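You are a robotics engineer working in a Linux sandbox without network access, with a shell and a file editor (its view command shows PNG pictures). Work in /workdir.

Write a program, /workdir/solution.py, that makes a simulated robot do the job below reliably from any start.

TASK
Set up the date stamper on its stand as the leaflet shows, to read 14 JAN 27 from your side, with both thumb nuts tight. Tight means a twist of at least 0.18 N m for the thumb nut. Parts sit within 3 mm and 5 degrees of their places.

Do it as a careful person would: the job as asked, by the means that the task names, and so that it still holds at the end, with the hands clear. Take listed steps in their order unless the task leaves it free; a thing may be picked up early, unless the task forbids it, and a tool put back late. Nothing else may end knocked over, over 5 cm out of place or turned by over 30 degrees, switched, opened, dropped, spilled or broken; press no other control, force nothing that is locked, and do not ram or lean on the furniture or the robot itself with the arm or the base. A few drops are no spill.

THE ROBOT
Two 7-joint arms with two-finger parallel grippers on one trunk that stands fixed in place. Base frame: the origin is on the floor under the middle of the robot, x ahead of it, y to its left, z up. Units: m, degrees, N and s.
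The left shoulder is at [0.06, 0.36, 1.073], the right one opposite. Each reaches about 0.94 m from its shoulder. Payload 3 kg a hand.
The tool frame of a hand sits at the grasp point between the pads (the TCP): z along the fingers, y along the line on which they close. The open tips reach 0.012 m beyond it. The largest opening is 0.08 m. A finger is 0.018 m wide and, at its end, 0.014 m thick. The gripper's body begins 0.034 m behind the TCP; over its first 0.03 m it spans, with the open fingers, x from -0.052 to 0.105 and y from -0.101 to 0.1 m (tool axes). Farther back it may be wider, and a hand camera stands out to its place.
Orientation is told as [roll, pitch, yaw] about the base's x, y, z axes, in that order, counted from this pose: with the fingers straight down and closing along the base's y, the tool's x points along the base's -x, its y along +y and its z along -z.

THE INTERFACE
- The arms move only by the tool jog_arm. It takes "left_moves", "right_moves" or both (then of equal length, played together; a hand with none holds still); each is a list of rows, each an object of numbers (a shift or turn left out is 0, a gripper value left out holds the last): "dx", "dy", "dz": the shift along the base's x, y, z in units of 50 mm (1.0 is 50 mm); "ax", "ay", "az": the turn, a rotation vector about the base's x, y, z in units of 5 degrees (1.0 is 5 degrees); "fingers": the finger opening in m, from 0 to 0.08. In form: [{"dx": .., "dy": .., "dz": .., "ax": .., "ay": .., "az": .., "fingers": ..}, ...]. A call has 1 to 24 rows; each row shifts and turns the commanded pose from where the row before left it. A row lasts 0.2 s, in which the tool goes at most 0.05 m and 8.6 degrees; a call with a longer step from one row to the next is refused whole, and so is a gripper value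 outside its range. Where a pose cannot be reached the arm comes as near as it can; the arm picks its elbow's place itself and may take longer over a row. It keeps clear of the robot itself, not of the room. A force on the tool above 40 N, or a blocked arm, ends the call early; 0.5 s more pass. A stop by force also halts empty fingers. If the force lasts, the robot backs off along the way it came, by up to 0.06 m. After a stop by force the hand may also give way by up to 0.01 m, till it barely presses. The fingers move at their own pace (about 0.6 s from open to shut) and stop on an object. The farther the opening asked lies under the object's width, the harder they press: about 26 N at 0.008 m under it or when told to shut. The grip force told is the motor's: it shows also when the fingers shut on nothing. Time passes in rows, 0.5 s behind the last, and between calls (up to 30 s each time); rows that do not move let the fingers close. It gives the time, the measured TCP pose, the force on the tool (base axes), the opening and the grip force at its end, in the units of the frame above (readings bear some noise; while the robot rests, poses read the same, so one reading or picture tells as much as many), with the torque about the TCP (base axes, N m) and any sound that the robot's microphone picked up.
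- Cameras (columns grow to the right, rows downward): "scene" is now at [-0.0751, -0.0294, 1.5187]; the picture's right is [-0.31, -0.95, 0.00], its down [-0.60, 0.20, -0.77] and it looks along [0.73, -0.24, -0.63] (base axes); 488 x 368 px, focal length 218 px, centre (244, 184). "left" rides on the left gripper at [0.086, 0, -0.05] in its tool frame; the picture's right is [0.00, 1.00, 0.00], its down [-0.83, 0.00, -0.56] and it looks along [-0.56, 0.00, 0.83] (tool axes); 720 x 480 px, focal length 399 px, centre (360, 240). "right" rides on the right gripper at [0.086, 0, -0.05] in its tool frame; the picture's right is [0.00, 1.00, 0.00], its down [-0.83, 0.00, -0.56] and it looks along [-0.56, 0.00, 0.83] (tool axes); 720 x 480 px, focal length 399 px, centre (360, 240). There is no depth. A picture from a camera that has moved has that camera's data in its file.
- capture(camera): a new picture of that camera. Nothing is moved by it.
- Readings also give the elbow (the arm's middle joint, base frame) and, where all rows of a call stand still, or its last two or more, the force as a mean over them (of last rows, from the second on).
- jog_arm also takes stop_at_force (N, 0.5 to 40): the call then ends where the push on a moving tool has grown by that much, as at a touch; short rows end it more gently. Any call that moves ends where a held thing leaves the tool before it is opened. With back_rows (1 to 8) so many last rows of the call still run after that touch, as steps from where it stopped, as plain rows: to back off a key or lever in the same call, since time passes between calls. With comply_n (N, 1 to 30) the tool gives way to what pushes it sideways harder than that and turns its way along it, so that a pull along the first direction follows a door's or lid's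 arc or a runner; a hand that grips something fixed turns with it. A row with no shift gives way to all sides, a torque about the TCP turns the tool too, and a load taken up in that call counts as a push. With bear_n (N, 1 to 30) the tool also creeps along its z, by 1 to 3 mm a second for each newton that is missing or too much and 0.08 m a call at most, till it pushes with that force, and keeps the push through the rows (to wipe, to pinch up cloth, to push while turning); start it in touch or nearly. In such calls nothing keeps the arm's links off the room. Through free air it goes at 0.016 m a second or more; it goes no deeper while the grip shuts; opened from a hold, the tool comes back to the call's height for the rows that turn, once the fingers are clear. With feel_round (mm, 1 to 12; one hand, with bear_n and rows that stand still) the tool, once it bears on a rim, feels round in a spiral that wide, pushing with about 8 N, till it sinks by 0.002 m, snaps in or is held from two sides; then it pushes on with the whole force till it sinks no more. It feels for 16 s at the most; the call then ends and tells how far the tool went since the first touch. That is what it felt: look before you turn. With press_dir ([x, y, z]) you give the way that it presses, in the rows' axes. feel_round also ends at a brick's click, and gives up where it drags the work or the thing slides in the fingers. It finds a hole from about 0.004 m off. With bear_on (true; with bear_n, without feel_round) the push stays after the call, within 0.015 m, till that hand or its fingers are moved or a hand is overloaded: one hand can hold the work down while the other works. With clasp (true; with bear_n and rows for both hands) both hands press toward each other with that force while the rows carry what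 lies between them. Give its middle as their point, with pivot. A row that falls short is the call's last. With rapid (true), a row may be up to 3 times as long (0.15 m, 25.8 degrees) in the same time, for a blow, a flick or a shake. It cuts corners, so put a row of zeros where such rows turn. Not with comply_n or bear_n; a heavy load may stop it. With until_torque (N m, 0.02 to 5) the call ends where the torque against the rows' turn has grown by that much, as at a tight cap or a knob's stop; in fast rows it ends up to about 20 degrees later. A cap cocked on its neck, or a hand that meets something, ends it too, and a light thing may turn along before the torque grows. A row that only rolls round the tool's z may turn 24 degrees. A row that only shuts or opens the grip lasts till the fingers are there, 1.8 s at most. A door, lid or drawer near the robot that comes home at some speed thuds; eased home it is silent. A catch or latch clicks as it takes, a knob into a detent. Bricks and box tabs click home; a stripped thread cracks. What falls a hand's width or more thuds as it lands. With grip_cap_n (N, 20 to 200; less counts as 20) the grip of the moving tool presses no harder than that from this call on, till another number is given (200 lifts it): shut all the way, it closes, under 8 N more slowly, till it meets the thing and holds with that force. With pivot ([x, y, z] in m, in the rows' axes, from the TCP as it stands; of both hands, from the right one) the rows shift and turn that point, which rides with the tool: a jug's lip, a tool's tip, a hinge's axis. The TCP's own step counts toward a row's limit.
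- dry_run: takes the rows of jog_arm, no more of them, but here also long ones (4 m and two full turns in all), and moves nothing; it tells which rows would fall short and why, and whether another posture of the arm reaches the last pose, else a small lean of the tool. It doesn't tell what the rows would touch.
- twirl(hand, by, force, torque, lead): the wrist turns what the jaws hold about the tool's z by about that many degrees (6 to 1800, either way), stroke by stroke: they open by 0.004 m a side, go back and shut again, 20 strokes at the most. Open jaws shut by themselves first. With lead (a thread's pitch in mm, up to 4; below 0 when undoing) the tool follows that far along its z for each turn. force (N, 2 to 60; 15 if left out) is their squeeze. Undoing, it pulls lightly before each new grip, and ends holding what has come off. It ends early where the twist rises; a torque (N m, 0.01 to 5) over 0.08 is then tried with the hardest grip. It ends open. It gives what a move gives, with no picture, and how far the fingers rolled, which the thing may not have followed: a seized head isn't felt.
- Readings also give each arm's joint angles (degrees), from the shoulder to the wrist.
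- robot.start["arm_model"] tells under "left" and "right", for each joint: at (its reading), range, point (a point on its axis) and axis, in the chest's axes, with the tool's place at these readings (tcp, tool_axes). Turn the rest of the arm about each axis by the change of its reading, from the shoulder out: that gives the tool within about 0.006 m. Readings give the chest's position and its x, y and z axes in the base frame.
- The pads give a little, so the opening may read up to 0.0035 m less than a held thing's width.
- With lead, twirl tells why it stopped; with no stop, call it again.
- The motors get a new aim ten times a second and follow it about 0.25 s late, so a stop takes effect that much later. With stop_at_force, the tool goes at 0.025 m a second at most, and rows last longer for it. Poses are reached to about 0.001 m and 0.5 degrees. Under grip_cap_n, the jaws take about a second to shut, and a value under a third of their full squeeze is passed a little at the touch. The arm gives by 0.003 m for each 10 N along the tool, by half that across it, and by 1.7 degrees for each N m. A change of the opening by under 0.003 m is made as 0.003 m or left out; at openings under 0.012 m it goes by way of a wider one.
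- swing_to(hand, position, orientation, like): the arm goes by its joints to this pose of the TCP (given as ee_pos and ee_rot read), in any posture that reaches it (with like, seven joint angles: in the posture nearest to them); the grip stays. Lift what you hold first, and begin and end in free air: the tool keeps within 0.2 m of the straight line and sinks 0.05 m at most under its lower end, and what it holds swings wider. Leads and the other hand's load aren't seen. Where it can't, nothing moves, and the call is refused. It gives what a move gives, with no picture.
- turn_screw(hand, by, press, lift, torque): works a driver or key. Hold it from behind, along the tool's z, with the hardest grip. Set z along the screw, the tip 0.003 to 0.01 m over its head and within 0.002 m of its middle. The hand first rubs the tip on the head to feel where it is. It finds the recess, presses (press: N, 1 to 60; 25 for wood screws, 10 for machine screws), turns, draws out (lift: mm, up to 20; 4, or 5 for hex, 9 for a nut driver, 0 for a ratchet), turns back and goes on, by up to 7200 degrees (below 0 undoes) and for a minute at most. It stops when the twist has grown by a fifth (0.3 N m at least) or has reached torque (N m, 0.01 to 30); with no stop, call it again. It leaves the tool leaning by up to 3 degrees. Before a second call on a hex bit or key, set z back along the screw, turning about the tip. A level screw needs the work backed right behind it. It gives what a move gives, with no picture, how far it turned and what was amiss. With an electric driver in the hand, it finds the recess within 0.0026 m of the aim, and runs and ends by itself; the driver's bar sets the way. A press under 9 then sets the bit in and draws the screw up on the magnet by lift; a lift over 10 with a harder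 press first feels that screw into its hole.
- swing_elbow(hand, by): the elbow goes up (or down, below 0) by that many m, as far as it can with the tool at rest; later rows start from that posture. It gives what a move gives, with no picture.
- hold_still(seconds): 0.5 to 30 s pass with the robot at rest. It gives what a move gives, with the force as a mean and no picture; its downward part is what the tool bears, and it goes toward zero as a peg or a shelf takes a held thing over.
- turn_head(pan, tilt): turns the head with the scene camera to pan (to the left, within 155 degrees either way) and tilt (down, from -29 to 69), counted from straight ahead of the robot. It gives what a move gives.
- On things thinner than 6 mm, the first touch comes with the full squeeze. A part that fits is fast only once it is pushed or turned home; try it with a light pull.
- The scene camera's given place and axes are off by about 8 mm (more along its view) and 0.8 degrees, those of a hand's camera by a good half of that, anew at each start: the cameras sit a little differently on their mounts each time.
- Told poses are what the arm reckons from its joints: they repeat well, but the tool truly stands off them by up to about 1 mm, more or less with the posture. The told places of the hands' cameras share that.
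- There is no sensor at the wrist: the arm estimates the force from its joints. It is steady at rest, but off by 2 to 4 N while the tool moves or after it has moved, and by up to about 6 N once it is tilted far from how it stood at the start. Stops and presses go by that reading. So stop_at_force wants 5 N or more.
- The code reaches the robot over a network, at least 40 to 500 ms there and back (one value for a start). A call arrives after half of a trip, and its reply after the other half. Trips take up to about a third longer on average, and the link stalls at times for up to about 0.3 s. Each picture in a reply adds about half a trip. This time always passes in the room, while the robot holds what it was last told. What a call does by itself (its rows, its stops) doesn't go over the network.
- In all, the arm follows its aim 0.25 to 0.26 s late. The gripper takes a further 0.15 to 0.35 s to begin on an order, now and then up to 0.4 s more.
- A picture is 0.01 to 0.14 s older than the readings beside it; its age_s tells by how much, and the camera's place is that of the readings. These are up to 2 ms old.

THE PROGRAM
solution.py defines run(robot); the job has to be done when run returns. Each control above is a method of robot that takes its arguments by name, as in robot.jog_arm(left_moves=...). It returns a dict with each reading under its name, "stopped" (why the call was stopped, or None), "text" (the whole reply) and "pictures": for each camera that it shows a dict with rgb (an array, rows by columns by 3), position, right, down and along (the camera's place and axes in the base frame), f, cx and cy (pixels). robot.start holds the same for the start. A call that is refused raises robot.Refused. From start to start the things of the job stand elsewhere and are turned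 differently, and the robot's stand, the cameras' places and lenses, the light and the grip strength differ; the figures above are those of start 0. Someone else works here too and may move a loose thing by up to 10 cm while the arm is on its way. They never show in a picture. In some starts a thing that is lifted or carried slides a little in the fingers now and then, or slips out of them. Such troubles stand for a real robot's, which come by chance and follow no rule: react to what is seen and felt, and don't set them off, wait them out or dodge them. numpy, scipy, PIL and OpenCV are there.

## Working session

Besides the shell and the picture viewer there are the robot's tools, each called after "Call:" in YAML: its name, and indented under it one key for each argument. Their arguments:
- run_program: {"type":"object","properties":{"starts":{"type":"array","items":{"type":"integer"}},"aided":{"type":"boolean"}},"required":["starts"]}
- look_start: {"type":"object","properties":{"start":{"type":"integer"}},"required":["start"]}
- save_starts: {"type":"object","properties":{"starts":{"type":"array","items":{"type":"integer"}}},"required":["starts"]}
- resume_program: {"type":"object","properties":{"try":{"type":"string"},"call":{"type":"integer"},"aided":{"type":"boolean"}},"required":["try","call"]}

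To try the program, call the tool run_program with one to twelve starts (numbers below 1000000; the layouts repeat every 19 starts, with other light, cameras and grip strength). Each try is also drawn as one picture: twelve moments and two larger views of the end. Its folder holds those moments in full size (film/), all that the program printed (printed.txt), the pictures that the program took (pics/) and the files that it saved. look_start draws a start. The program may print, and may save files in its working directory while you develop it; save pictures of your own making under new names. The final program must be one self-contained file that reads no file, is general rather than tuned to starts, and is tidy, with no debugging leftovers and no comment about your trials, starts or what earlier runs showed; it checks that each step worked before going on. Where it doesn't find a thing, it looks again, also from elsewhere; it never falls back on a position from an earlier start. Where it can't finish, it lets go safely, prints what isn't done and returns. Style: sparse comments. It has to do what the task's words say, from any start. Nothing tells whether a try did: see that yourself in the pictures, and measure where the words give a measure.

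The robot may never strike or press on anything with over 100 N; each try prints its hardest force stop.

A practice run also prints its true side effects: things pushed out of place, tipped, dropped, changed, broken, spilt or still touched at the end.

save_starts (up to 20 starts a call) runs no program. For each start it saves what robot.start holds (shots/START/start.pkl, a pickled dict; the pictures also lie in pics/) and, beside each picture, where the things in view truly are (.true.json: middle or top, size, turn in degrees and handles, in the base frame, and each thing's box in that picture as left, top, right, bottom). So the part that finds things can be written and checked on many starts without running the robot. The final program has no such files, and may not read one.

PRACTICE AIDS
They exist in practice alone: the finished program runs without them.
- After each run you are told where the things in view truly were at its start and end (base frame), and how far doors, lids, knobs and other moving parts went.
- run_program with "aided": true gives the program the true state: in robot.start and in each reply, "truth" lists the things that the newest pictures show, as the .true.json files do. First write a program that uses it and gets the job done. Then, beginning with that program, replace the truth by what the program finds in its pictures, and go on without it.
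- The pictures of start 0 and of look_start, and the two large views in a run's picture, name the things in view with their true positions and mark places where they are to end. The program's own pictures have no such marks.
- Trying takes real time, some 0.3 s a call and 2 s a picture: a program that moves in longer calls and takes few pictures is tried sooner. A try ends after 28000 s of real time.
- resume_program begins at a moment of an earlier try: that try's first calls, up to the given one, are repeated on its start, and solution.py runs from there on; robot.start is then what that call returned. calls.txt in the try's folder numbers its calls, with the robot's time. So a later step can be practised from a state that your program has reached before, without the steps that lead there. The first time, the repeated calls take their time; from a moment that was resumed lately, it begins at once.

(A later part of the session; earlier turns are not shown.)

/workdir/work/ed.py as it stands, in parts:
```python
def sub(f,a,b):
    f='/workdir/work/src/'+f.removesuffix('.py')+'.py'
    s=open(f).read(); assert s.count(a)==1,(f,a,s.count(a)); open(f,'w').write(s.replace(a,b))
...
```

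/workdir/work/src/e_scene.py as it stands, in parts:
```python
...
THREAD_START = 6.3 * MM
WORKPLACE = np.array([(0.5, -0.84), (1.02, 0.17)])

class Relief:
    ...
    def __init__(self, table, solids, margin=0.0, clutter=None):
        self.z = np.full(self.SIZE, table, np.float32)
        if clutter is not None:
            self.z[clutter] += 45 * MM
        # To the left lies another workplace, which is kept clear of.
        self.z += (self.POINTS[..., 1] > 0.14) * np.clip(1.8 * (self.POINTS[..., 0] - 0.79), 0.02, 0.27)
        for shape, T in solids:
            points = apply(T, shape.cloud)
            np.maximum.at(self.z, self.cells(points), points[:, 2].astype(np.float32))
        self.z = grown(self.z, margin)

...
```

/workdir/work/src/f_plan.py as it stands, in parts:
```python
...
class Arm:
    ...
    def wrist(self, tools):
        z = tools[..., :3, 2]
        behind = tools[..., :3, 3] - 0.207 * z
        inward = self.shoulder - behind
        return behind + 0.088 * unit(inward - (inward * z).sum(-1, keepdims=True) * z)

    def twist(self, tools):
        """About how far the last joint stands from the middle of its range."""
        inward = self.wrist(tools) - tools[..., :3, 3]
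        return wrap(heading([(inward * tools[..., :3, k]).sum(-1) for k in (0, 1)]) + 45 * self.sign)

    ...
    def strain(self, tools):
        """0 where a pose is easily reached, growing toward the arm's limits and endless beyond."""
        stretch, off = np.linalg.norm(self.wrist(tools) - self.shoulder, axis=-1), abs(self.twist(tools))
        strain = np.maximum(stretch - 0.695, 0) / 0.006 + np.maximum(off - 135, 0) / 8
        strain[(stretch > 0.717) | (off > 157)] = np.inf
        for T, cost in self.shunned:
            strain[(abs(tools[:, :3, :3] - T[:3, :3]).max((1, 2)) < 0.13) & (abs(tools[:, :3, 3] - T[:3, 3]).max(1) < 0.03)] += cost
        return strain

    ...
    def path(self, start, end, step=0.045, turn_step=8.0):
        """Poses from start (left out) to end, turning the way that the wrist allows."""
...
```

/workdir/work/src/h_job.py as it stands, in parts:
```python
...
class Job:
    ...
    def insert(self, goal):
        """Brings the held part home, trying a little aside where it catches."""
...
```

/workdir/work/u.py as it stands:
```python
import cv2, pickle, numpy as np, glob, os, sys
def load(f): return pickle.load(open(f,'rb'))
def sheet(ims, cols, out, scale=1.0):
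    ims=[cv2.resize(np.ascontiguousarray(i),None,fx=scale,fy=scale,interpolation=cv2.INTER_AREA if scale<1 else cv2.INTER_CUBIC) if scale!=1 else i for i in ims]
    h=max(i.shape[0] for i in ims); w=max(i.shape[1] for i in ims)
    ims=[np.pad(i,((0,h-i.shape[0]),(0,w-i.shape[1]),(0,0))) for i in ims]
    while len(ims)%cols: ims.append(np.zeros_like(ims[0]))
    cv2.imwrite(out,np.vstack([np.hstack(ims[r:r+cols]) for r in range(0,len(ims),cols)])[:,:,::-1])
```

```bash
cd /workdir/work; cat src/g_hand.py; cat src/h_job.py | sed -n 1,260p
```

```text
# ---------------------------------------------------------------- moving and looking

STILL = {'dx': 0.0}


class Surprise(Exception):
    """Things are not as they were believed to be."""


class Stuck(Surprise):
    """A part is missing, or lies where it cannot be taken."""


class Hand(Arm):
    """An arm at work. `tool` is its measured pose, `aim` the commanded one."""

    def __init__(self, robot, side):
        super().__init__(side)
        self.robot = robot
        self.mount, self.white, self.calibrated = CAMERA_MOUNT.copy(), np.ones(3, np.float32), False
        self.home = pose((0.45, 0.45 * self.sign, 1.06)) @ TOOL_DOWN
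        self.note(robot.start)
        self.aim = self.tool

    def note(self, reply):
        self.tool = pose(reply[self.side + '_ee_pos'], *reply[self.side + '_ee_rot']) @ TOOL_DOWN
        self.opening = reply[self.side + '_grip_width']
        self.torque = reply[self.side + '_wrist_torque'][2]
        self.stopped = reply.get('stopped')
        self.reply, self.force = reply, np.array(reply[self.side + '_force'])  #dbg

    def rows(self, poses):
        steps = [np.r_[(b - a)[:3, 3] / 0.05, Rotation.from_matrix(b[:3, :3] @ a[:3, :3].T).as_rotvec(degrees=True) / 5]
                 for a, b in zip([self.aim, *poses], poses)]
        return [dict(zip(('dx', 'dy', 'dz', 'ax', 'ay', 'az'), map(float, step))) for step in steps]

    def jog(self, rows, **options):
        """Plays the rows, and tells whether they ran to their end."""
        for k in range(0, len(rows), 24):
            self.note(self.robot.jog_arm(**{self.side + '_moves': rows[k:k + 24]}, **options))
            if self.stopped:
                if 'as much as was asked' not in self.stopped: log('  STOPPED:', self.stopped, self.tool[:3, 3] / MM, self.force)  #dbg
                self.aim = self.tool
                return False
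        for row in rows:
            self.aim = shifted(self.aim, [0.05 * row.get(key, 0) for key in ('dx', 'dy', 'dz')])
            spin = Rotation.from_rotvec([5 * row.get(key, 0) for key in ('ax', 'ay', 'az')], degrees=True)
            self.aim[:3, :3] = spin.as_matrix() @ self.aim[:3, :3]
        return True

    def play(self, rows):
        if not self.jog(rows):
            raise Surprise(f'the arm was stopped ({self.stopped})')

    def move(self, target, opening=None, step=0.045):
        """Goes through free air and comes to rest."""
        for _ in range(2):
            rows = self.rows(self.path(self.aim, target, step)) + [STILL] * 2
            if opening is not None:
                rows[0]['fingers'] = float(opening)
            self.play(rows)
            miss = (self.tool - target)[:3, 3]
            if np.linalg.norm(miss) < 1.5 * MM and angle_between(target, self.tool) < 1:
                self.aim = shifted(target, 0.3 * miss)
                return
            log('  short by', miss / MM, angle_between(target, self.tool), self.reply[self.side + '_joint angles'], self.force)  #dbg
            self.aim = self.tool
        if np.linalg.norm(miss) > 3 * MM or angle_between(target, self.tool) > 2:
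            self.shunned.append((target, np.inf))
            raise Surprise('the arm fell short')

    def rise(self, height):
        if height > self.aim[2, 3]:
            self.move(at_height(self.aim, height), step=0.025)

    def feel(self, target, step=2.2 * MM, near=5 * MM):
        """Goes on slowly, and stops where it is held up near the target or twice running; tells how far it stayed short."""
        for _ in range(2):
            if self.jog(self.rows(self.path(self.aim, target, step)) + [STILL] * 2, stop_at_force=7):
                break
            if np.linalg.norm((target - self.tool)[:3, 3]) > 4.5 * MM or near < 5 * MM: log('  felt', (self.tool - target)[:3, 3] / MM, self.force)  #dbg
            if np.linalg.norm((target - self.tool)[:3, 3]) < near:
                break
        return np.linalg.norm((target - self.tool)[:3, 3])

    def descend(self, target, name, step=2.2 * MM):
        if self.feel(target, step, near=2 * MM) > 2 * MM:
            if self.stopped:
                raise Surprise(f'the hand met something on its way down to the {name}')
            log('  late', (self.tool - target)[:3, 3] / MM, self.force)  #dbg
            self.move(target)

    def grip(self, opening):
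        """Takes any push off the tool, then moves the fingers."""
        relax = self.rows(self.path(self.aim, self.tool)) if np.linalg.norm((self.aim - self.tool)[:3, 3]) > MM else []
        self.jog(relax + [{'fingers': float(opening)}, STILL, STILL])

    def torques(self, angle, steps, pace):
        """Rolls in steps, and reads the twist after each."""
        read = []
        for _ in range(steps):
            self.play(roll(angle / steps, pace))
            read.append(self.torque)
        return read

    def reaches(self, poses):
        way = [T for a, b in zip([self.aim, *poses], poses) for T in self.path(a, b, 0.25, 50)]
        text = self.robot.dry_run(**{self.side + '_moves': self.rows(way)[:24]})['text']
        if 'fall short' in text: log('  dry run', text[:300])  #dbg
        return 'fall short' not in text

    def look(self):
        picture = self.robot.capture(camera=self.side)['pictures'][self.side]
        keep(picture, self)  #dbg
        return View(picture, self.tool, self.opening, self.mount, self.white)


def sink(depth):
    return [{'dz': -float(depth) / 0.05}, STILL]


def roll(angle, step=22.5):
    """Rows that turn the upright tool clockwise."""
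    count = int(np.ceil(abs(angle) / step))
    return [{'az': -float(angle) / count / 5}] * count


# ---------------------------------------------------------------- the job

# Places of the tool (x, y, z, pitch, yaw) from which the table is looked over.
SURVEY = [(0.6, -0.58, 0.96, 12, 0), (0.6, -0.33, 0.96, 12, 0), (0.6, -0.08, 0.96, 12, 0), (0.7, -0.2, 0.96, 0, 80),
          (0.74, -0.08, 0.98, 0, 0), (0.74, -0.33, 0.98, 0, 0), (0.74, -0.58, 0.98, 0, 0), (0.7, -0.38, 0.96, 0, -80)]
SECOND_SURVEY = [(0.66, -0.68, 0.94, 0, 0), (0.66, -0.46, 0.94, 0, 0), (0.66, -0.24, 0.94, 0, 0), (0.66, 0.0, 0.94, 0, 0),
                 (0.68, -0.05, 0.96, 0, 100), (0.72, -0.25, 0.96, 0, 180), (0.72, -0.5, 0.96, 0, 180), (0.68, -0.55, 0.96, 0, -70)]
LEFT_SURVEY = [(0.58, 0.12, 0.97, 6, -60), (0.6, 0.04, 0.96, 12, 0), (0.64, 0.0, 0.96, 0, -40), (0.6, -0.06, 0.96, 0, -80),
               (0.56, -0.1, 0.96, 6, -10)]
NUT_GRIP, NUT_OPENING, PITCH = 17.5 * MM, 38 * MM, 1.0 * MM
TIGHT, THINNEST = 0.18, 2 * MM
ROUNDS, PATIENCE = 30, 4


class Job:
    def __init__(self, robot):
        self.scene = Scene()
        self.arms = self.right, self.left = Hand(robot, 'right'), Hand(robot, 'left')
        self.hand, self.held, self.load = self.right, None, None
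        self.tight, self.round = set(), 0

    # ------------------------------------------------------------ seeing

    def views_from(self, places):
        """Pictures from about those places, a little differently in each round."""
        views, vary = [], (0, 1, -1)[self.round % 3]
        for x, y, z, pitch, yaw in places:
            tool = pose((x - 0.015 * abs(vary), y + 0.015 * vary, z), pitch=pitch, yaw=yaw + 8 * vary) @ TOOL_DOWN
            self.travel(tool, None if self.held else 0.08)
            views.append(self.hand.look())
            views[-1].held = [(KINDS[self.held].shape, self.load)] if self.held else []
        return views

    def seat_camera(self, views):
        pads = pad_edges(views)
        seat = seat_camera(pads)
        self.hand.mount[:], self.hand.white[:] = nudged(CAMERA_MOUNT, seat), table_colour(views, self.scene.table)
        self.hand.calibrated = True
        log(self.hand.side, 'camera', seat, self.hand.white)  #dbg
        return pads, seat

    def first_stock(self, views):
        """Calibrates the right camera on its fingers and on the larger things, and finds everything."""
        scene = self.scene
        pads, seat = self.seat_camera(views)
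        sweep = Sweep(views, *WORKPLACE)
        for name in 'stand', 'board', 'frame', 'handle':
            scene.search(name, sweep, plainly=True)
        self.hand.mount[:] = calibrate(scene, views, pads, seat)
        scene.bodies.clear()
        sweep.cache.clear()
        scene.find_front(sweep)
        scene.take_stock(views)
        self.hand.mount[:] = calibrate(scene, views, pads, seat)

    def look_round(self):
        """Brings the picture of the table up to date, with the hands empty."""
        self.withdraw()
        if not self.right.calibrated:
            self.left.move(self.left.home)
        if self.hand is self.left and self.held:
            self.set_down()
        self.use(self.right)
        views = self.views_from(SURVEY)
        if self.right.calibrated:
            self.scene.take_stock(views, self.held)
        else:
            self.first_stock(views)
        if self.missing(SURE):
            self.scene.take_stock(views + self.views_from(SECOND_SURVEY), self.held)
        if self.held:
            self.set_down()
        dump(self.scene)  #dbg
        if self.missing():
            raise Stuck('not found: ' + ', '.join(self.missing()))

    def missing(self, least=0.0):
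        seen = [name for name, body in self.scene.bodies.items() if body.score >= least]
        return [name for name in ('stand', 'leaflet', *SEATS) if name not in seen and name != self.held]

    def look(self):
        """A picture, from which the pose of the held part in the fingers is corrected."""
        view = self.hand.look()
        if self.held:
            seen = in_fingers(Body(KINDS[self.held], view.tool @ self.load), view, self.scene.solids(self.held))
            log('    held', seen.score, (inverse(view.tool) @ seen.T - self.load)[:3, 3] / MM, angle_between(seen.T, view.tool @ self.load))  #dbg
            if seen.score < LIKELY:
                raise Surprise(f'the {self.held} has slipped in the fingers')
            self.load = inverse(view.tool) @ seen.T
            view.held = [(seen.kind.shape, self.load)]
        return view

    def sight(self, name, slack=3.0, askew=False):
        """Corrects a thing's pose from close by, and makes sure that it has stayed about where it was."""
        before = self.scene.bodies[name]
        if not self.scene.confirm(name, [self.look()], slack, askew=askew):
            self.scene.doubted.append(before.middle)
            raise Surprise(f'the {name} is not where it was')
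        now = self.scene.bodies[name]
        if np.linalg.norm(now.middle - before.middle) > 8 * MM or name not in NUTS and angle_between(now.T, before.T) > 15:
            raise Surprise(f'the {name} has moved')

    # ------------------------------------------------------------ moving

    def load_points(self):
        return apply(self.load, KINDS[self.held].shape.skin) if self.held else np.zeros((0, 3))

    def travel(self, target, opening=None):
        """Goes up, across and down, no higher than the things on the way ask. A load stays low while it can."""
        hand = self.hand
        relief = self.scene.relief(8 * MM, cautious=True)
        if np.linalg.norm((target - hand.aim)[:2, 3]) > 20 * MM:
            relief.z = np.maximum(relief.z, self.scene.table + (28 if self.held else 48) * MM)
        way = np.array([hand.aim, *hand.path(hand.aim, target, 6 * MM, 3)])
        gaps = hand.gaps(way, max(hand.opening, opening or 0), [relief], self.load_points())[0]
        heights = way[:, 2, 3] - gaps + 12 * MM
        low = max(heights[0], hand.aim[2, 3])
        free = np.argmax(heights > low + 4 * MM) - 3
        if self.held and free > 0 and np.linalg.norm((way[free] - hand.aim)[:2, 3]) > 40 * MM:
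            hand.rise(low)
            hand.move(at_height(way[free], low), step=0.03)
            self.travel(target)
        elif gaps.min() > 8 * MM:
            hand.move(target, opening)
        else:
            hand.rise(heights.max())
            hand.move(at_height(target, max(heights.max(), target[2, 3])), opening, 0.03 if self.held else 0.045)
            if heights.max() > target[2, 3]:
                hand.move(target, step=0.02)

    def still_holding(self):
        if self.held:
            self.hand.jog([STILL] * 6)
            self.held = self.held if self.hand.opening > THINNEST else None
        return self.held is not None

    def withdraw(self):
        """Lets go of what is not carried, and rises clear of the table."""
        hand = self.hand
        if not self.still_holding() and THINNEST < hand.opening < 0.07:
            hand.grip(hand.opening + LEAST_GAP)
        hand.move(at_height(hand.tool, max(0.88, hand.tool[2, 3])), step=0.02)

    def use(self, hand):
        """Parks the other arm, and has this one's camera ready."""
        if hand is not self.hand:
            self.travel(self.hand.home)
            self.hand = hand
        if hand is self.left and not hand.calibrated:
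            self.seat_camera(self.views_from(LEFT_SURVEY))

    def above(self, tool, name):
        """The tool raised till its fingers are well over the thing."""
        top = apply(self.scene.bodies[name].T, KINDS[name].shape.skin)[:, 2].max()
        return shifted(tool, UP * max(top + 28 * MM - tool[2, 3], 20 * MM))

    # ------------------------------------------------------------ handling

    def seize(self, name, move):
        hand, scene = self.hand, self.scene

        def tool():
            return scene.bodies[name].T @ move.grasp

        relief = scene.relief(4 * MM, name)
        opening = next((w for w in move.width + np.array([26, 20, 14]) * MM
                        if hand.gaps(tool()[None], w, [relief])[0, 0] > MM), move.width + 2 * LEAST_GAP)
        hand.shunned.append((tool(), 4))
        self.travel(self.above(tool(), name), opening)
        self.sight(name, askew=tilt_of(scene.bodies[name].T) > 3)
        hand.move(self.above(tool(), name))
        hand.descend(tool(), name, 4 * MM)
        self.sight(name)
        hand.move(tool())
        hand.grip(0)
        log('  grip', hand.opening / MM, hand.reply[hand.side + '_finger_force'], hand.force)  #dbg

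    def lift_out(self, name, move):
        hand = self.hand
        self.seize(name, move)
        self.held, self.load = name, inverse(hand.tool) @ self.scene.bodies.pop(name).T
        hand.move(shifted(hand.aim, 0.09 * UP), step=12 * MM)
        if self.still_holding():
            self.set_down()

    def drag_out(self, name, move):
        hand, body = self.hand, self.scene.bodies[name]
        tool = body.T @ move.grasp
        shift = (move.tool - tool)[:3, 3]
        hand.shunned.append((tool, 4))
        self.travel(self.above(tool, name), 0.03)
        self.sight(name, askew=tilt_of(body.T) > 3)
        tool = shifted(tool, self.scene.bodies[name].middle - body.middle)
        hand.move(shifted(tool, 8 * MM * UP), 0.0, 8 * MM)
        hand.feel(shifted(tool, -5 * MM * UP), MM)
        log('  touch', (hand.tool - tool)[:3, 3] / MM, hand.force)  #dbg
        hand.play(sink(1.3 * MM) + hand.rows(hand.path(hand.aim, shifted(hand.aim, shift), 3 * MM)) + [STILL] * 2)
        log('  dragged', (hand.tool - tool)[:3, 3] / MM, hand.force)  #dbg

    def pick(self, name, move):
        hand, scene = self.hand, self.scene
        self.seize(name, move)
        body = fitted(scene.bodies[name], [hand.look()], scene.solids(name), slack=2)
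        log('  in hand', body.score, (move.grasp @ inverse(hand.tool) @ body.T)[:3, 3] / MM, angle_between(body.T @ move.grasp, hand.tool))  #dbg
        if abs(hand.opening - move.width) > 4.5 * MM or body.score < LIKELY:
            raise Surprise(f'the fingers missed the {name}')
        del scene.bodies[name], hand.shunned[-1]
        self.held, self.load, grasp = name, inverse(hand.tool) @ body.T, hand.aim
        try:
            hand.move(shifted(grasp, 15 * MM * UP), step=8 * MM)
            self.look()
        except Surprise:
            if self.still_holding():
                hand.feel(grasp)
            self.held, scene.bodies[name] = None, body
            raise

    def let_go(self, name, place):
        """Opens and rises, and sees whether the part has come to rest at that place."""
        hand = self.hand
        hand.grip(hand.opening + 2 * LEAST_GAP)
        self.held, self.scene.bodies[name] = None, Body(KINDS[name], place)
        hand.move(self.above(hand.aim, name), step=12 * MM)
        self.sight(name, askew=True)

    def put_down(self, tool, place, leeway=14 * MM):
        hand, shape = self.hand, KINDS[self.held].shape
        self.travel(shifted(tool, (leeway + 4 * MM) * UP))
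        lowest = apply(tool, np.r_[self.load_points(), FINGER * (1, 0, 1)])[:, 2].min()
        if hand.feel(shifted(tool, (self.scene.table - lowest - 3 * MM) * UP)) > leeway:
            raise Surprise(f'something is in the way of the {self.held}')
        log('  down', (hand.tool - tool)[:3, 3] / MM, hand.force)  #dbg
        self.let_go(self.held, shifted(place, (apply(hand.tool @ self.load, shape.middle) - apply(place, shape.middle)) * (1, 1, 0)))

    def set_down(self):
        """Puts the held part on a free spot of the table, tilted as it is."""
        hand, scene, load = self.hand, self.scene, self.load_points()
        tools = []
        for spot in scene.free_spots(self.held, hand.tool[:3, 3], [hand.shoulder]):
            for yaw in range(0, 360, 15):
                points = apply(pose(yaw=yaw) @ hand.aim, load)
                tools.append(shifted(pose(yaw=yaw) @ hand.aim, np.r_[spot - points[:, :2].mean(0), scene.table - points[:, 2].min()]))
        tools = np.reshape(tools, (-1, 4, 4))
        gaps = hand.gaps(tools, hand.opening + 2 * LEAST_GAP, [scene.relief(m * MM, cautious=True) for m in (3, 12, 25)], load)
        costs = np.where(gaps[0] > -3 * MM, hand.strain(tools) + (gaps < -3 * MM).sum(0) + abs(hand.twist(tools)) / 200, np.inf)
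        if not np.isfinite(costs).any():
            raise Surprise(f'there is no room to put the {self.held} down')
        place = tools[costs.argmin()] @ self.load
        if tilt_of(place) < 12:
            place = pose((*place[:2, 3], scene.table), yaw=heading(place[:, 0]))
        self.put_down(tools[costs.argmin()], place, leeway=0.07)

    def insert(self, goal):
        """Brings the held part home, trying a little aside where it catches."""
        hand, scene, name = self.hand, self.scene, self.held
        base, entry = SEATS[name].base, SEATS[name].entry * MM
        depth, arc = 0, 0
        if name in NUTS:
```

```bash
cd /workdir/work; sed -n 260,500p src/h_job.py
```

```text
        if name in NUTS:
            depth = THREAD_START
            start, arc = hand.free_arc(goal[:3, 3] + (depth + NUT_GRIP) * UP, NUT_OPENING, scene.relief(8 * MM, cautious=True))
            goal = pose(goal[:3, 3], yaw=heading((start @ self.load)[:, 0]))
        seat = inverse(scene.bodies[base].T) @ goal

        def tool(height, aside=(0, 0)):
            return shifted(scene.bodies[base].T @ seat, (*np.multiply(aside, MM), height)) @ inverse(self.load)

        self.travel(tool(entry + 15 * MM))
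        self.sight(base)
        for aside in (0, 0), (0, 0), (0.7, 0), (-0.7, 0), (0, 0.7), (0, -0.7):
            hand.move(tool(entry + 3 * MM, aside), step=8 * MM)
            self.sight(base, slack=1.5)
            hand.move(tool(entry + 1.5 * MM, aside), step=8 * MM)
            hand.feel(tool(depth - 3.5 * MM, aside))
            log('  sunk', (hand.tool - tool(depth))[:3, 3] / MM, hand.force)  #dbg
            home = hand.tool[2, 3] - tool(depth)[2, 3] < 2 * MM
            if name in NUTS:
                self.start_thread(home, arc)
            if home or name in NUTS:
                break
        else:
            raise Surprise(f'the {name} does not go home')
        self.let_go(name, shifted(scene.bodies[base].T @ seat, (depth - PITCH * arc / 360) * UP))
        if not scene.sits(name):
            raise Surprise(f'the {name} does not sit right')

    def start_thread(self, centred, arc):
        """A nut that has touched its stud is never lifted again: the stamper might come with it."""
        hand, self.held = self.hand, None
        if not centred:
            hand.jog([STILL] * 3, bear_n=10, feel_round=4)
            log('  felt round', hand.reply['text'][:600], (hand.tool - hand.aim)[:3, 3] / MM)  #dbg
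            hand.aim = hand.tool
        hand.grip(0)
        hand.play(sink(3 * MM) + roll(arc, 12) + [STILL])

    def plan(self, name, goals):
        """The next move for a part, of those that the robot confirms to be in reach."""
        for _ in range(8):
            move = plan_any(self.scene, name, goals, self.arms)
            if move is None:
                return None
            self.use(move.arm)
            tool = self.scene.bodies[name].T @ move.grasp
            over, beyond = shifted(tool, 0.06 * UP), shifted(move.tool, 0.04 * UP)
            if not move.arm.reaches([over, tool]):
                move.arm.shunned.append((tool, np.inf))
            elif not move.arm.reaches([over, beyond, move.tool]):
                move.arm.shunned.append((move.tool, np.inf))
            else:
                return move
        return None

    def carry(self, name, move):
        log(name.upper(), move.cost, move.arm.side, 'lean', 180 - tilt_of(self.scene.bodies[name].T @ move.grasp), 180 - tilt_of(move.tool), 'seat' if move.final else 'RESCUE' if move.place is None else move.place[:3, 3])  #dbg
        if move.place is None:
            (self.lift_out if move.width else self.drag_out)(name, move)
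            self.scene.bodies.pop(name, None)
            raise Surprise(f'the {name} was hemmed in, and has to be found anew')
        self.pick(name, move)
        if move.final:
            self.insert(move.place)
        else:
            self.put_down(move.tool, move.place)

    def move_aside(self, name):
        move = self.plan(name, [])
        if move:
            self.carry(name, move)
        return move is not None

    def uncover(self):
        """Takes the handle off a block that does not sit, and the blocks too off a frame that does not."""
        scene = self.scene
        if not all(map(scene.sits, BLOCKS)) and not any(map(scene.lies_on_frame, NUTS)):
            for name in ['handle'] if scene.sits('frame') else ['handle', *BLOCKS]:
                if scene.lies_on_frame(name):
                    self.move_aside(name)

    def prepare(self):
        """Moves those parts to a roomier place that the growing stamper would hem in."""
        for name in SEATS:
            future = self.scene.without()
            for earlier in itertools.takewhile(lambda part: part != name, SEATS):
                if not future.sits(earlier):
                    future.bodies[earlier] = Body(KINDS[earlier], future.goals(earlier)[0])
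            if not self.scene.sits(name) and plan_move(future, name, future.goals(name), *self.arms) is None:
                self.move_aside(name)

    def fit(self, name):
        for _ in range(8):
            if self.scene.sits(name):
                return
            move = self.plan(name, self.scene.goals(name))
            if move:
                self.carry(name, move)
            elif not any(map(self.move_aside, in_the_way(self.scene, name, self.arms))):
                raise Stuck(f'there is no way to take the {name} to its place')
        raise Surprise(f'the {name} is not in its place')

    # ------------------------------------------------------------ the nuts

    def straddle(self, name, descent=0.0):
        """Sets the open fingers round a nut on its stud; tells how far they can roll from there."""
        hand, scene = self.hand, self.scene
        point = scene.bodies[name].T[:3, 3] + NUT_GRIP * UP
        start, arc = hand.free_arc(point - descent * UP, NUT_OPENING, scene.relief(8 * MM, name, cautious=True))
        if arc < 30:
            raise Surprise(f'there is no room to turn the {name}')
        start = shifted(start, descent * UP)
        if np.linalg.norm((start - hand.aim)[:3, 3]) > 5 * MM or angle_between(start, hand.aim) > 5:
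            self.travel(shifted(start, 22 * MM * UP), NUT_OPENING)
            self.sight('frame')
        hand.descend(shifted(start, scene.bodies[name].T[:3, 3] + NUT_GRIP * UP - point), name)
        return arc

    def gauge(self, name, arc):
        """Finds a nut on its stud from both ends of a roll; tells its height over its seat."""
        hand, scene = self.hand, self.scene
        views = [hand.look()]
        hand.play(roll(min(arc, 90)) + [STILL] * 2)
        views.append(hand.look())
        hand.play(roll(-min(arc, 90)))
        nut = max((fitted(Body(NUT, shifted(scene.bodies[name].T, z * MM * UP)), views, scene.solids(name),
                          (1.5, 1.5, 2, 0.02, 0.02, 0.02), 1.5) for z in (0, 2, -2, 4)), key=lambda body: body.score)
        if nut.score < LIKELY or not scene.confirm('frame', views, 1.5):
            raise Surprise(f'the {name} is not on its stud')
        scene.bodies[name] = nut
        log('  gauge', nut.score, nut.T[:3, 3] / MM, 'over seat', (nut.T - scene.goals(name)[0])[2, 3] / MM, 'arc', arc)  #dbg
        return (nut.T - scene.goals(name)[0])[2, 3]

    def run_down(self, name):
        """Turns a nut down till it all but meets the plate; any farther would tip the handle while the other is off."""
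        hand, scene = self.hand, self.scene
        arc = self.straddle(name)
        for _ in range(6):
            descent = min(self.gauge(name, arc) - 0.5 * MM, 4.5 * MM)
            if descent < 0.4 * MM:
                return
            arc = self.straddle(name, descent)
            strokes = int(np.ceil(descent / PITCH * 360 / arc))
            for _ in range(strokes):
                angle = descent / PITCH * 360 / strokes
                hand.play([{'fingers': 0.0}] + sink(3 * MM + descent / strokes) + roll(angle) + [STILL] + sink(-3 * MM)
                          + [{'fingers': NUT_OPENING}] + roll(-angle))
            scene.bodies[name].T = shifted(scene.bodies[name].T, -descent * UP)
        raise Surprise(f'the {name} does not run down')

    def stroke(self, name, angle):
        """One slow turn of a nut at full grip, bearing down so that the frame stays in its cradles.

        Tells whether the pads slipped, which lets the hand sink, and the twists read on the way there and back."""
        hand = self.hand
        hand.play([{'fingers': 0.0}] + sink(6 * MM))
        if abs(hand.opening - 26 * MM) > 4.5 * MM:
            raise Surprise(f'the fingers missed the {name}')
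        height = hand.tool[2, 3]
        loaded = hand.torques(angle, 9, 5)
        sunk = height - hand.tool[2, 3]
        hand.play(sink(-6 * MM) + [{'fingers': NUT_OPENING}])
        idle = hand.torques(-angle, 4, 12)
        log('  stroke', np.array(loaded), 'idle', np.array(idle), 'sunk', sunk / MM)  #dbg
        return sunk > 1.8 * MM, loaded, idle

    def tighten(self, name):
        """Turns till the pads have slipped for three strokes. The twist peaks as they ride over the knurl."""
        self.tight.discard(name)
        self.gauge(name, self.straddle(name))
        angle, strokes = min(self.straddle(name), 85), []
        for _ in range(16):
            strokes.append(self.stroke(name, angle))
            slipped, loaded, idle = zip(*strokes[-3:])
            log('  twist', np.percentile(loaded, 80) - np.median(idle))  #dbg
            if sum(slipped) == 3 and np.percentile(loaded, 80) - np.median(idle) >= TIGHT:
                self.tight.add(name)
                return
        raise Surprise(f'the {name} does not get tight')

    # ------------------------------------------------------------ the whole

    def inspect(self, names):
        scene = self.scene
        x, y, _ = scene.bodies['stand'].middle
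        views = self.views_from([(x - 0.04, y + side * 0.04, scene.table + 0.17, 0, side * 35) for side in (-1, 0, 1)])
        for name in 'stand', 'frame', *names:
            if not scene.confirm(name, views, askew=name in SEATS) or name in SEATS and not scene.sits(name):
                raise Surprise(f'the {name} has left its place')

    def assemble(self):
        self.uncover()
        self.prepare()
        for name in SEATS:
            if name == 'handle' and not self.scene.sits(name):
                self.inspect(BLOCKS)
            self.fit(name)
            if name in NUTS:
                self.use(self.right)
                self.run_down(name)
        for name in 2 * NUTS[::-1]:
            self.tighten(name)
        self.inspect(['handle', *NUTS])

    def leave(self):
        """Puts down what is still held, and parks the arm."""
        for step in self.withdraw, lambda: self.held and self.set_down(), self.withdraw, lambda: self.travel(self.hand.home):
            try:
                step()
            except Exception as trouble:
                print('Trouble in leaving:', trouble)

    def work(self):
        """Whatever goes wrong, looks the table over again and goes on from what is there."""
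        stuck = 0
        for self.round in range(ROUNDS):
            try:
                self.look_round()
                return self.assemble()
            except Exception as trouble:
                print('Trouble:', trouble)
                log('SURPRISE', trouble)  #dbg
                if not isinstance(trouble, Surprise): import traceback; print(traceback.format_exc())  #dbg
                stuck = stuck + 1 if isinstance(trouble, Stuck) else 0
                if stuck == PATIENCE:
                    return
                if self.round >= MAX_ROUNDS: break  #dbg


def run(robot):
    job = Job(robot)
    before(job)  #dbg
    job.work()
    job.leave()
    undone = [f'the {name} is not seated' for name in SEATS if not job.scene.sits(name)]
    undone += [f'the {name} is not tight' for name in NUTS if name not in job.tight]
    print('Not done: ' + '; '.join(undone) if undone else 'The stamper is set up, and both nuts are tight.')
```

```bash
cd /workdir; ls runs | tail -12; cat runs/049_start100/log.txt | cut -c1-170 | head -150; cat work/dbg.py; cat work/lib.py
```

```text
043_start94
044_start92
045_start91
046_start90
047_start90
048_start92
049_start100
049_start95
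049_start96
049_start97
049_start98
049_start99
v7 right camera [-0.18 -3.65  6.21  0.37 -0.21 -0.03] [87.82 89.55 80.7 ]
v7 table 728.86 front 0.55 leaflet 0.73; stand 0.76; board 0.61; frame 0.66; handle 0.59; day 0.88; month 0.82; first nut 0.67; second nut 0.65; spare day 0.77; spare mon
v7 FRAME 5.34 right lean 0.00 0.00 seat
v7   short by [1.04 1.01 0.84] 0.36 [-17.8, 31.2, 20.4, 122.2, -21.3, 30.0, -64.2] [0.3 1.5 0.1]
v8     confirm frame 0.71 [ 0.31 -0.48 -0.01] 0.11
v9     confirm frame 0.68 [-0.06 -0.19 -0.04] 0.07
v9   grip 39.90 24.80 [ 0.1  0.  -0.4]
v10   in hand 0.71 [ 0.08  0.02 -0.42] 0.34
v11     held 0.70 [-0.09  0.05 -0.02] 0.29
v12     held 0.72 [-0.04 -0.02  0.  ] 0.17
v12     confirm stand 0.80 [0.47 0.17 0.  ] 0.05
v13     held 0.73 [ 0.05  0.02 -0.02] 0.15
v13     confirm stand 0.85 [-0.14 -0.24 -0.01] 0.03
v13   sunk [0.23 0.3  0.47] [ 0.   2.  -0.6]
v14     confirm frame 0.71 [0.42 0.06 0.01] 0.09
v14 DAY 15.25 right lean 5.00 5.00 [ 0.79 -0.5   0.73]
v15     confirm day 0.67 [ 0.2  -0.03  0.  ] 0.34
v16     confirm day 0.68 [ 0.15 -0.27  0.  ] 0.20
v16   grip 21.40 24.90 [0.1 1.8 1.7]
v17   in hand 0.64 [0.08 0.19 0.72] 0.96
v18     held 0.68 [-0.05 -0.08  0.09] 0.31
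v18   down [ 0.16 -0.32 -0.73] [-1.   1.8  4.6]
v19     confirm day 0.64 [-0.32  0.36 -0.  ] 0.07
v19 DAY 0.58 right lean 0.00 0.01 seat
v20     confirm day 0.69 [ 0.17 -0.53 -0.  ] 0.16
v21     confirm day 0.68 [-0.06  0.03  0.  ] 0.14
v21   grip 20.40 24.90 [-1.7  2.2  0.6]
v22   in hand 0.56 [0.3  0.05 0.56] 0.41
v23     held 0.64 [0.12 0.01 0.12] 0.42
v24     held 0.62 [0.06 0.01 0.13] 0.20
v24     confirm frame 0.75 [-0.18 -0.15  0.  ] 0.01
v25     held 0.61 [ 0.05 -0.04  0.01] 0.19
v25     confirm frame 0.70 [-0.32  0.11  0.01] 0.02
v25   sunk [ 0.43 -0.47  0.12] [-0.2  1.2  7.3]
v26     confirm day 0.73 [ 0.34  0.1  -0.  ] 0.13
v26 MONTH 2.32 right lean 0.00 0.01 seat
v27     confirm month 0.63 [ 0.67 -0.69 -0.  ] 0.46
v28     confirm month 0.64 [ 0.06  0.07 -0.  ] 0.13
v28   grip 20.40 24.80 [-0.7 -0.2  0.4]
v29   in hand 0.59 [-0.06  0.06  0.05] 0.13
v30     held 0.68 [0.06 0.01 0.18] 0.23
v30   STOPPED: stopped in row 4 (right hand): the held thing left the tool; the commanded pose is now the measured one [659.7 -20.1 846.9] [-1.2  2.7  0.7]
v30 SURPRISE the arm was stopped (stopped in row 4 (right hand): the held thing left the tool; the commanded pose is now the measured one)
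v38     confirm leaflet 0.74 [-0.2   0.04  0.01] 0.02
v38     confirm stand 0.77 [-0.8   0.14  0.01] 0.08
v38     confirm board 0.60 [-0.2  -0.06 -0.01] 0.06
v38     confirm handle 0.60 [ 0.23  0.01 -0.  ] 0.03
v38     confirm first nut 0.66 [ 0.13 -0.06 -0.  ] 0.19
v38     confirm second nut 0.68 [ 0.13 -0.12 -0.  ] 4.83
v38     confirm spare day 0.74 [-0.08 -0.05 -0.01] 0.83
v38     confirm spare month 0.80 [-0.04  0.02 -0.01] 0.09
v38     confirm year 0.90 [-0.1 -0.1 -0. ] 0.05
v38     confirm spare year 0.77 [-0.07 -0.01 -0.  ] 0.64
v38     confirm frame 0.76 [ 0.78  0.31 -0.01] 0.03
v38     confirm day 0.99 [-0.19 -0.1  -0.01] 0.16
v38 table 728.86 front 0.55 leaflet 0.74; stand 0.77; board 0.60; handle 0.60; first nut 0.66; second nut 0.68; spare day 0.74; spare month 0.80; year 0.90; spare year 0.
v38 MONTH 25.67 right lean 48.00 30.00 [0.64 0.05 0.73]
v38   short by [1.91 0.35 0.52] 0.25 [39.9, 64.3, 12.0, 57.4, -51.6, 89.8, -46.7] [0.7 0.6 0.4]
v39     confirm month 0.64 [ 0.69 -1.11  0.  ] 0.72
v39   felt [ 0.4   0.16 17.79] [ 1.  -0.2  2. ]
v39   felt [ 0.3   0.26 16.19] [ 2.6 -0.6  2. ]
v39 SURPRISE the hand met something on its way down to the month
v47     confirm leaflet 0.73 [ 0.45 -0.2  -0.  ] 0.09
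v47     confirm stand 0.74 [ 0.53 -0.31  0.01] 0.16
v47     confirm board 0.63 [ 0.23 -0.18 -0.01] 0.05
v47     confirm handle 0.59 [-0.02 -0.05 -0.  ] 0.12
v47     confirm first nut 0.64 [ 0.31 -0.21 -0.  ] 1.61
v47     confirm second nut 0.66 [ 0.26 -0.28  0.  ] 0.16
v47     confirm spare day 0.72 [ 0.03 -0.08 -0.  ] 0.70
v47     confirm spare month 0.81 [ 0.05 -0.14 -0.  ] 0.26
v47     confirm year 0.91 [ 0.24 -0.14 -0.01] 0.00
v47     confirm spare year 0.77 [ 0.01 -0.09  0.  ] 0.58
v47     confirm frame 0.72 [-0.04  0.1  -0.01] 0.03
v47     confirm day 0.93 [0.07 0.01 0.  ] 0.60
v47     confirm month 0.71 [-0.58  0.84  0.  ] 0.31
v47 table 728.86 front 0.55 leaflet 0.73; stand 0.74; board 0.63; handle 0.59; first nut 0.64; second nut 0.66; spare day 0.72; spare month 0.81; year 0.91; spare year 0.
v47 MONTH 30.37 right lean 48.00 30.00 [ 0.72 -0.5   0.73]
v48     confirm month 0.63 [ 0.5  -0.88  0.  ] 0.77
v48   felt [ 0.36 -0.13 16.78] [ 1.8 -1.4  3.4]
v48   felt [ 0.36  0.07 16.88] [ 1.3 -0.5  3. ]
v48 SURPRISE the hand met something on its way down to the month
v49   short by [-0.9  1.2  0.6] 0.24 [6.2, 12.7, -3.3, 117.1, 1.6, 62.5, 2.0] [-0.9  2.1  0.2]
v56     confirm leaflet 0.74 [-0.21  0.49 -0.  ] 0.09
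v56     confirm stand 0.78 [-0.07  0.29  0.01] 0.21
v56     confirm board 0.62 [ 0.19  0.39 -0.01] 0.08
v56     confirm handle 0.61 [-0.06 -0.14 -0.  ] 0.08
v56     confirm first nut 0.67 [-0.17  0.14 -0.  ] 5.50
v56     confirm second nut 0.64 [-0.24  0.29  0.  ] 4.58
v56     confirm spare day 0.74 [ 0.18  0.3  -0.01] 0.06
v56     confirm spare month 0.84 [ 0.35  0.3  -0.01] 0.13
v56     confirm year 0.89 [ 0.05  0.46 -0.01] 0.18
v56     confirm spare year 0.77 [ 0.22  0.41 -0.  ] 0.60
v56     confirm frame 0.76 [-0.07 -0.01  0.  ] 0.04
v56     confirm day 0.96 [-0.1   0.12 -0.  ] 0.23
v56     confirm month 0.70 [-0.62  1.27  0.  ] 1.58
v56 table 728.86 front 0.55 leaflet 0.74; stand 0.78; board 0.62; handle 0.61; first nut 0.67; second nut 0.64; spare day 0.74; spare month 0.84; year 0.89; spare year 0.
v61 left camera [ 2.21  1.74 -3.84  0.32  0.19 -0.11] [144.11 144.09 129.52]
v61 MONTH 29.01 left lean 18.00 60.00 [0.64 0.05 0.73]
v62     confirm month 0.46 [ 1.72 -2.76  0.  ] 1.49
v63     confirm month 0.36 [-4.88 -6.96  0.  ] 6.73
v63   grip 21.20 25.30 [ 1.8  0.  -0.8]
v64   in hand 0.36 [ 0.34  2.53 -2.34] 4.93
v64 SURPRISE the fingers missed the month
v72     confirm leaflet 0.73 [ 0.52 -0.37  0.01] 0.02
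v72     confirm stand 0.74 [ 0.26 -0.02  0.01] 0.03
v72     confirm board 0.61 [ 0.2  -0.29 -0.01] 0.07
v72     confirm handle 0.59 [ 0.35  0.05 -0.  ] 0.05
v72     confirm first nut 0.67 [ 0.26 -0.18  0.  ] 0.58
v72     confirm second nut 0.68 [ 0.22 -0.14  0.01] 1.39
v72     confirm spare day 0.77 [ 0.34 -0.31 -0.01] 0.11
v72     confirm spare month 0.83 [ 0.19 -0.23 -0.01] 0.38
v72     confirm year 0.91 [ 0.25 -0.4  -0.  ] 0.26
v72     confirm spare year 0.78 [ 0.22 -0.33 -0.  ] 0.96
v72     confirm frame 0.75 [-0.13 -0.15  0.02] 0.07
v72     confirm day 0.98 [-0.07 -0.05  0.01] 0.63
v72     confirm month 0.37 [-1.19 -3.76 -0.  ] 3.01
v72 table 728.86 front 0.55 leaflet 0.73; stand 0.74; board 0.61; handle 0.59; first nut 0.67; second nut 0.68; spare day 0.77; spare month 0.83; year 0.91; spare year 0.
v72 MONTH 29.25 right lean 43.00 30.00 [0.63 0.05 0.73]
v73     confirm month 0.64 [ 0.18 -0.76  0.  ] 0.41
v73   felt [ 0.51 -0.07 13.82] [ 1.3 -1.6  2.8]
v73   felt [ 0.31 -0.07 12.42] [0.6 0.5 4. ]
v73 SURPRISE the hand met something on its way down to the month
v73   short by [-1.6 -0.8  0. ] 1.20 [5.7, 21.1, -31.6, 108.8, 7.7, 65.8, -21.8] [0.5 0.6 0. ]
v81     confirm leaflet 0.74 [-0.19 -0.04  0.01] 0.03
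v81     confirm stand 0.75 [-0.19 -0.29  0.01] 0.03
v81     confirm board 0.64 [-0.2  -0.22 -0.01] 0.05
v81     confirm handle 0.58 [-0.2  -0.06 -0.  ] 0.13
v81     confirm first nut 0.65 [-0.13  0.03  0.  ] 5.64
v81     confirm second nut 0.65 [-0.12 -0.09  0.01] 0.05
v81     confirm spare day 0.79 [-0.3  -0.09 -0.  ] 0.12
v81     confirm spare month 0.83 [-0.27 -0.17 -0.  ] 0.16
v81     confirm year 0.90 [-0.12  0.01 -0.  ] 0.18
v81     confirm spare year 0.79 [-0.27 -0.23  0.  ] 0.50
v81     confirm frame 0.74 [ 0.15  0.14 -0.01] 0.01
v81     confirm day 0.98 [ 0.05 -0.05  0.  ] 0.88
v81     confirm month 0.73 [-0.28  0.41  0.01] 0.80
v81 table 728.86 front 0.55 leaflet 0.74; stand 0.75; board 0.64; handle 0.58; first nut 0.65; second nut 0.65; spare day 0.79; spare month 0.83; year 0.90; spare year 0.
v81 MONTH 29.42 left lean 18.00 60.00 [0.63 0.05 0.73]
v82     confirm month 0.44 [ 0.64 -1.85  0.  ] 0.85
v83     confirm month 0.26 [-0.64 -9.68  0.  ] 11.15
v83 SURPRISE the month is not where it was
v91     confirm leaflet 0.72 [0.12 0.18 0.  ] 0.06
v91     confirm stand 0.73 [0.16 0.18 0.01] 0.13
v91     confirm board 0.60 [ 0.11  0.32 -0.01] 0.12
v91     confirm handle 0.59 [-0.41 -0.04  0.01] 0.02
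v91     confirm first nut 0.68 [-0.04 -0.36  0.  ] 1.22
v91     confirm second nut 0.63 [ 0.11 -0.14  0.  ] 2.39
v91     confirm spare day 0.73 [ 0.03  0.18 -0.  ] 0.10
v91     confirm spare month 0.83 [ 0.09  0.34 -0.01] 0.35
v91     confirm year 0.89 [ 0.13  0.16 -0.01] 0.14


import pickle as _pickle
np.set_printoptions(precision=2, suppress=True, linewidth=200)
_count = [0]
_file = open('log.txt', 'w')


def log(*args):
    print(*[f'{a:.2f}' if isinstance(a, (float, np.floating)) else a for a in args], flush=True, file=_file)


def keep(picture, hand):
    _pickle.dump(dict(pic=picture, p=hand.tool[:3, 3], R=hand.tool[:3, :3], w=hand.opening, mount=hand.mount.copy(), white=hand.white.copy(),
                      side=hand.side, truth=hand.reply.get('truth'), job=state()), open('v%03d.pkl' % _count[0], 'wb'))
    _count[0] += 1


_job = []


def state():
    if not _job:
        return None
    j = _job[0]
    return dict(table=j.scene.table, front=j.scene.front, bodies={n: b.T.copy() for n, b in j.scene.bodies.items()}, held=j.held, load=j.load)


def dump(scene):
    _pickle.dump((scene.table, scene.front, {n: b.T for n, b in scene.bodies.items()}, scene.clutter), open('scene.pkl', 'wb'))
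    log('table', scene.table * 1000, 'front', scene.front, *[f'{n} {b.score:.2f};' for n, b in scene.bodies.items()])


_init = Job.__init__


def _new(self, robot):
    _init(self, robot)
    _job[:] = [self]


Job.__init__ = _new
_log = log


def log(*args):
    _log(f'v{_count[0] - 1}', *args)


MAX_ROUNDS = 16


def before(job):
    pass
from u import *
import time
for f in sorted(glob.glob('/workdir/work/src/*.py')): exec(compile(open(f).read(),f,'exec'))
np.set_printoptions(precision=2,suppress=True,linewidth=170)
def mkview(d,mount,white=None):
    T=np.eye(4); T[:3,:3]=d['R']; T[:3,3]=d['p']
    return View(d['pic'],T,d.get('w',0.08),mount,white)
def draw(view,sets,s=3,gain=1,flip=True,size=500):
    uv=np.vstack([e.uv for e in sets])
    lo=np.maximum(uv.min(0)-10,0).astype(int); hi=np.minimum(uv.max(0)+10,view.size).astype(int)
    s=min(s,size/(hi-lo).max())
    im=np.clip(cv2.resize(view.rgb[lo[1]:hi[1],lo[0]:hi[0]].astype(np.uint8),None,fx=s,fy=s,interpolation=cv2.INTER_CUBIC)*float(gain),0,255).astype(np.uint8)
    for e in sets:
        w=(e.weights*np.exp(-0.5*e.offsets**2)).max(1)
        for p,wi in zip(e.uv,w):
            q=((p-lo+0.5)*s-0.5)*16
            cv2.circle(im,(int(q[0]),int(q[1])),14,(0,255,0) if wi>0.25 else (255,0,255),-1,cv2.LINE_AA,4)
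    return im[::-1,::-1] if flip else im
def truth_of(s):
    out=[]
    for f in glob.glob(f'/workdir/shots/{s%19}/pics/*.true.json'):
        import json
        j=json.load(open(f)); j=j['things'] if isinstance(j,dict) and 'things' in j else j
        for t in j:
            if not any(o['name']==t['name'] and o['centre']==t['centre'] for o in out): out.append(t)
    return out

def table_white(V):
    g=np.stack(np.meshgrid(np.arange(.6,.8,.01),np.arange(-.75,0.1,.01),[.73]),-1).reshape(-1,3)
    W=np.vstack([v.sample(v.project(g[v.visible(g,v.own_bodies())])) for v in V]); b=W.mean(1,keepdims=True)+1
    return (np.median(W/b,0)*np.median(b)).astype(np.float32)
def log(*a): print(*a)
def get(run,k):
    d=load(f'/workdir/runs/{run}/v{k:03d}.pkl'); v=mkview(d,d['mount'],d['white']); j=d['job']
    sc=Scene(); sc.table=j['table']; sc.front=j['front']; sc.bodies={n:Body(KINDS[n],T) for n,T in j['bodies'].items()}
    if j['held']: v.held=[(KINDS[j['held']].shape,j['load'])]; sc.bodies.pop(j['held'],None)
    return d,v,j,sc
```

```bash
cd /workdir/work; cat ed.py; cat > /tmp/e.py <<'EOF'
import sys; sys.path.insert(0,'/workdir/work')
from ed import *
sub('src/e_scene.py', "np.clip(1.8 * (self.POINTS[..., 0] - 0.79), 0.02, 0.27)", "np.clip(1.8 * (self.POINTS[..., 0] - 0.79), 0.045, 0.27)")
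sub('src/f_plan.py', """        stretch, off = np.linalg.norm(self.wrist(tools) - self.shoulder, axis=-1), abs(self.twist(tools))
""", """        wrists = self.wrist(tools)
        stretch, off = np.linalg.norm(wrists - self.shoulder, axis=-1), abs(self.twist(tools))
""")
sub('src/f_plan.py', "strain[(stretch > 0.717) | (off > 157)] = np.inf", "strain[(stretch > 0.717) | (off > 157) | (wrists[..., 1] < WALL + 0.14)] = np.inf")
sub('src/e_scene.py', "WORKPLACE = np.array([(0.5, -0.84), (1.02, 0.17)])", "WORKPLACE, WALL = np.array([(0.5, -0.84), (1.02, 0.17)]), -0.92")
EOF
python3 /tmp/e.py; cat t3.py; cat t20.py; grep -n "capture\|^ *[0-9]* *jog" ../runs/049_start100/calls.txt | sed -n 1,5p; grep -n capture ../runs/049_start100/calls.txt | sed -n 29,34p
```

```text
def sub(f,a,b):
    f='/workdir/work/src/'+f.removesuffix('.py')+'.py'
    s=open(f).read(); assert s.count(a)==1,(f,a,s.count(a)); open(f,'w').write(s.replace(a,b))
def cut(f,a,b,new):
    f='/workdir/work/src/'+f.removesuffix('.py')+'.py'
    s=open(f).read(); assert s.count(a)==1,(f,a,s.count(a)); i=s.index(a); j=s.index(b,i+1) if b else len(s); open(f,'w').write(s[:i]+new+s[j:])
from lib import *
def scene_of(s):
    sc=Scene(); sc.table,sc.front,B,sc.clutter=load(f'scene{s}.pkl'); sc.bodies={n:Body(KINDS[n],T) for n,T in B.items()}; return sc
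def dry(sc):
    R,L=Arm('right'),Arm('left'); out=[]
    for name in SEATS:
        for k in range(5):
            m=plan_move(sc,name,sc.goals(name),R,L)
            if m is None: out.append(name+' NONE'); sc.bodies[name].T=sc.goals(name)[0]; break
            tool=sc.bodies[name].T@m.grasp; sc.bodies[name].T=m.place
            if m.final:
                if m.cost>4: out.append(f'{name} c{m.cost:.0f} z{m.grasp[2,3]*1000:.0f};')
                break
            out.append(f'{name} {m.arm.side} c{m.cost:.0f} lean {180-tilt_of(tool):.0f} rest {tilt_of(m.place):.0f};')
    return out
if __name__=='__main__':
    for s in range(19):
        t=time.time(); out=dry(scene_of(s)); print(s,f'{time.time()-t:.1f}s',*out)
from t3 import *
import pickle
def log(*a): pass
seed=int(sys.argv[1]); rng=np.random.default_rng(seed); arms=Arm('right'),Arm('left'); fails=[]; t0=time.time(); cnt=collections.Counter()
while time.time()-t0<float(sys.argv[2]):
    s=rng.integers(19); sc=scene_of(s); name=list(SEATS)[rng.integers(7)]
    for e in itertools.takewhile(lambda p:p!=name,SEATS): sc.bodies[e]=Body(KINDS[e],sc.goals(e)[0])
    kind=KINDS[name]; a=sc.bodies[name].middle[:2]; b=sc.goals(name)[0][:2,3]
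    for _ in range(60):
        p=a+(b-a)*rng.random()+rng.normal(0,0.025,2)
        rest=kind.rests[0 if kind.long and rng.random()<0.8 else rng.integers(len(kind.rests))][0]
        if kind is NUT and rng.random()<0.7: rest=kind.rests[rng.integers(2)][0]
        rest=rest@pose(yaw=180*rng.integers(2)); rest=shifted(rest,(*-apply(rest,kind.shape.middle)[:2],0))
        bx,by,_=apply(inverse(sc.bodies['board'].T),(*p,0.73))
        z=sc.table+(0.008 if abs(bx)<0.08 and abs(by)<0.053 else 0)
        T=pose((*p,z),yaw=rng.uniform(0,360))@rest
        if sc.relief(0,name).gap(apply(T,kind.shape.cloud))>-0.001 and p[0]>sc.front+0.01: break
    else: continue
    sc.bodies[name]=Body(kind,T)
    if plan_move(sc,name,sc.goals(name),*arms): r='move'
    elif plan_rescue(sc,name,arms): r='rescue'
    else:
        w=in_the_way(sc,name,arms)
        r='way' if any(plan_move(sc,o,[],*arms) or plan_rescue(sc,o,arms) for o in w) else 'NONE'
        print(s,name,r,w,(sc.bodies[name].middle/MM).round(),round(tilt_of(T)),flush=True)
        fails.append((s,name,r,{n:b.T for n,b in sc.bodies.items()}))
    cnt[r]+=1
print(cnt); pickle.dump(fails,open(f'fails{seed}.pkl','wb'))
4:4 6.7 s capture
6:6 9.2 s capture
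8:8 11.8 s capture
10:10 15.5 s capture
12:12 19.1 s capture
96:96 162.8 s capture
99:99 166.0 s capture
101:101 167.7 s capture
107:107 177.9 s capture
109:109 180.4 s capture
111:111 183.0 s captureTraceback (most recent call last):
  File "/tmp/e.py", line 3, in <module>
    sub('src/e_scene.py', "np.clip(1.8 * (self.POINTS[..., 0] - 0.79), 0.02, 0.27)", "np.clip(1.8 * (self.POINTS[..., 0] - 0.79), 0.045, 0.27)")
    ~~~^^^^^^^^^^^^^^^^^^^^^^^^^^^^^^^^^^^^^^^^^^^^^^^^^^^^^^^^^^^^^^^^^^^^^^^^^^^^^^^^^^^^^^^^^^^^^^^^^^^^^^^^^^^^^^^^^^^^^^^^^^^^^^^^^^^^^^^^^
  File "/workdir/work/ed.py", line 3, in sub
    s=open(f).read(); assert s.count(a)==1,(f,a,s.count(a)); open(f,'w').write(s.replace(a,b))
      ~~~~^^^
FileNotFoundError: [Errno 2] No such file or directory: '/workdir/work/src/src/e_scene.py'
```

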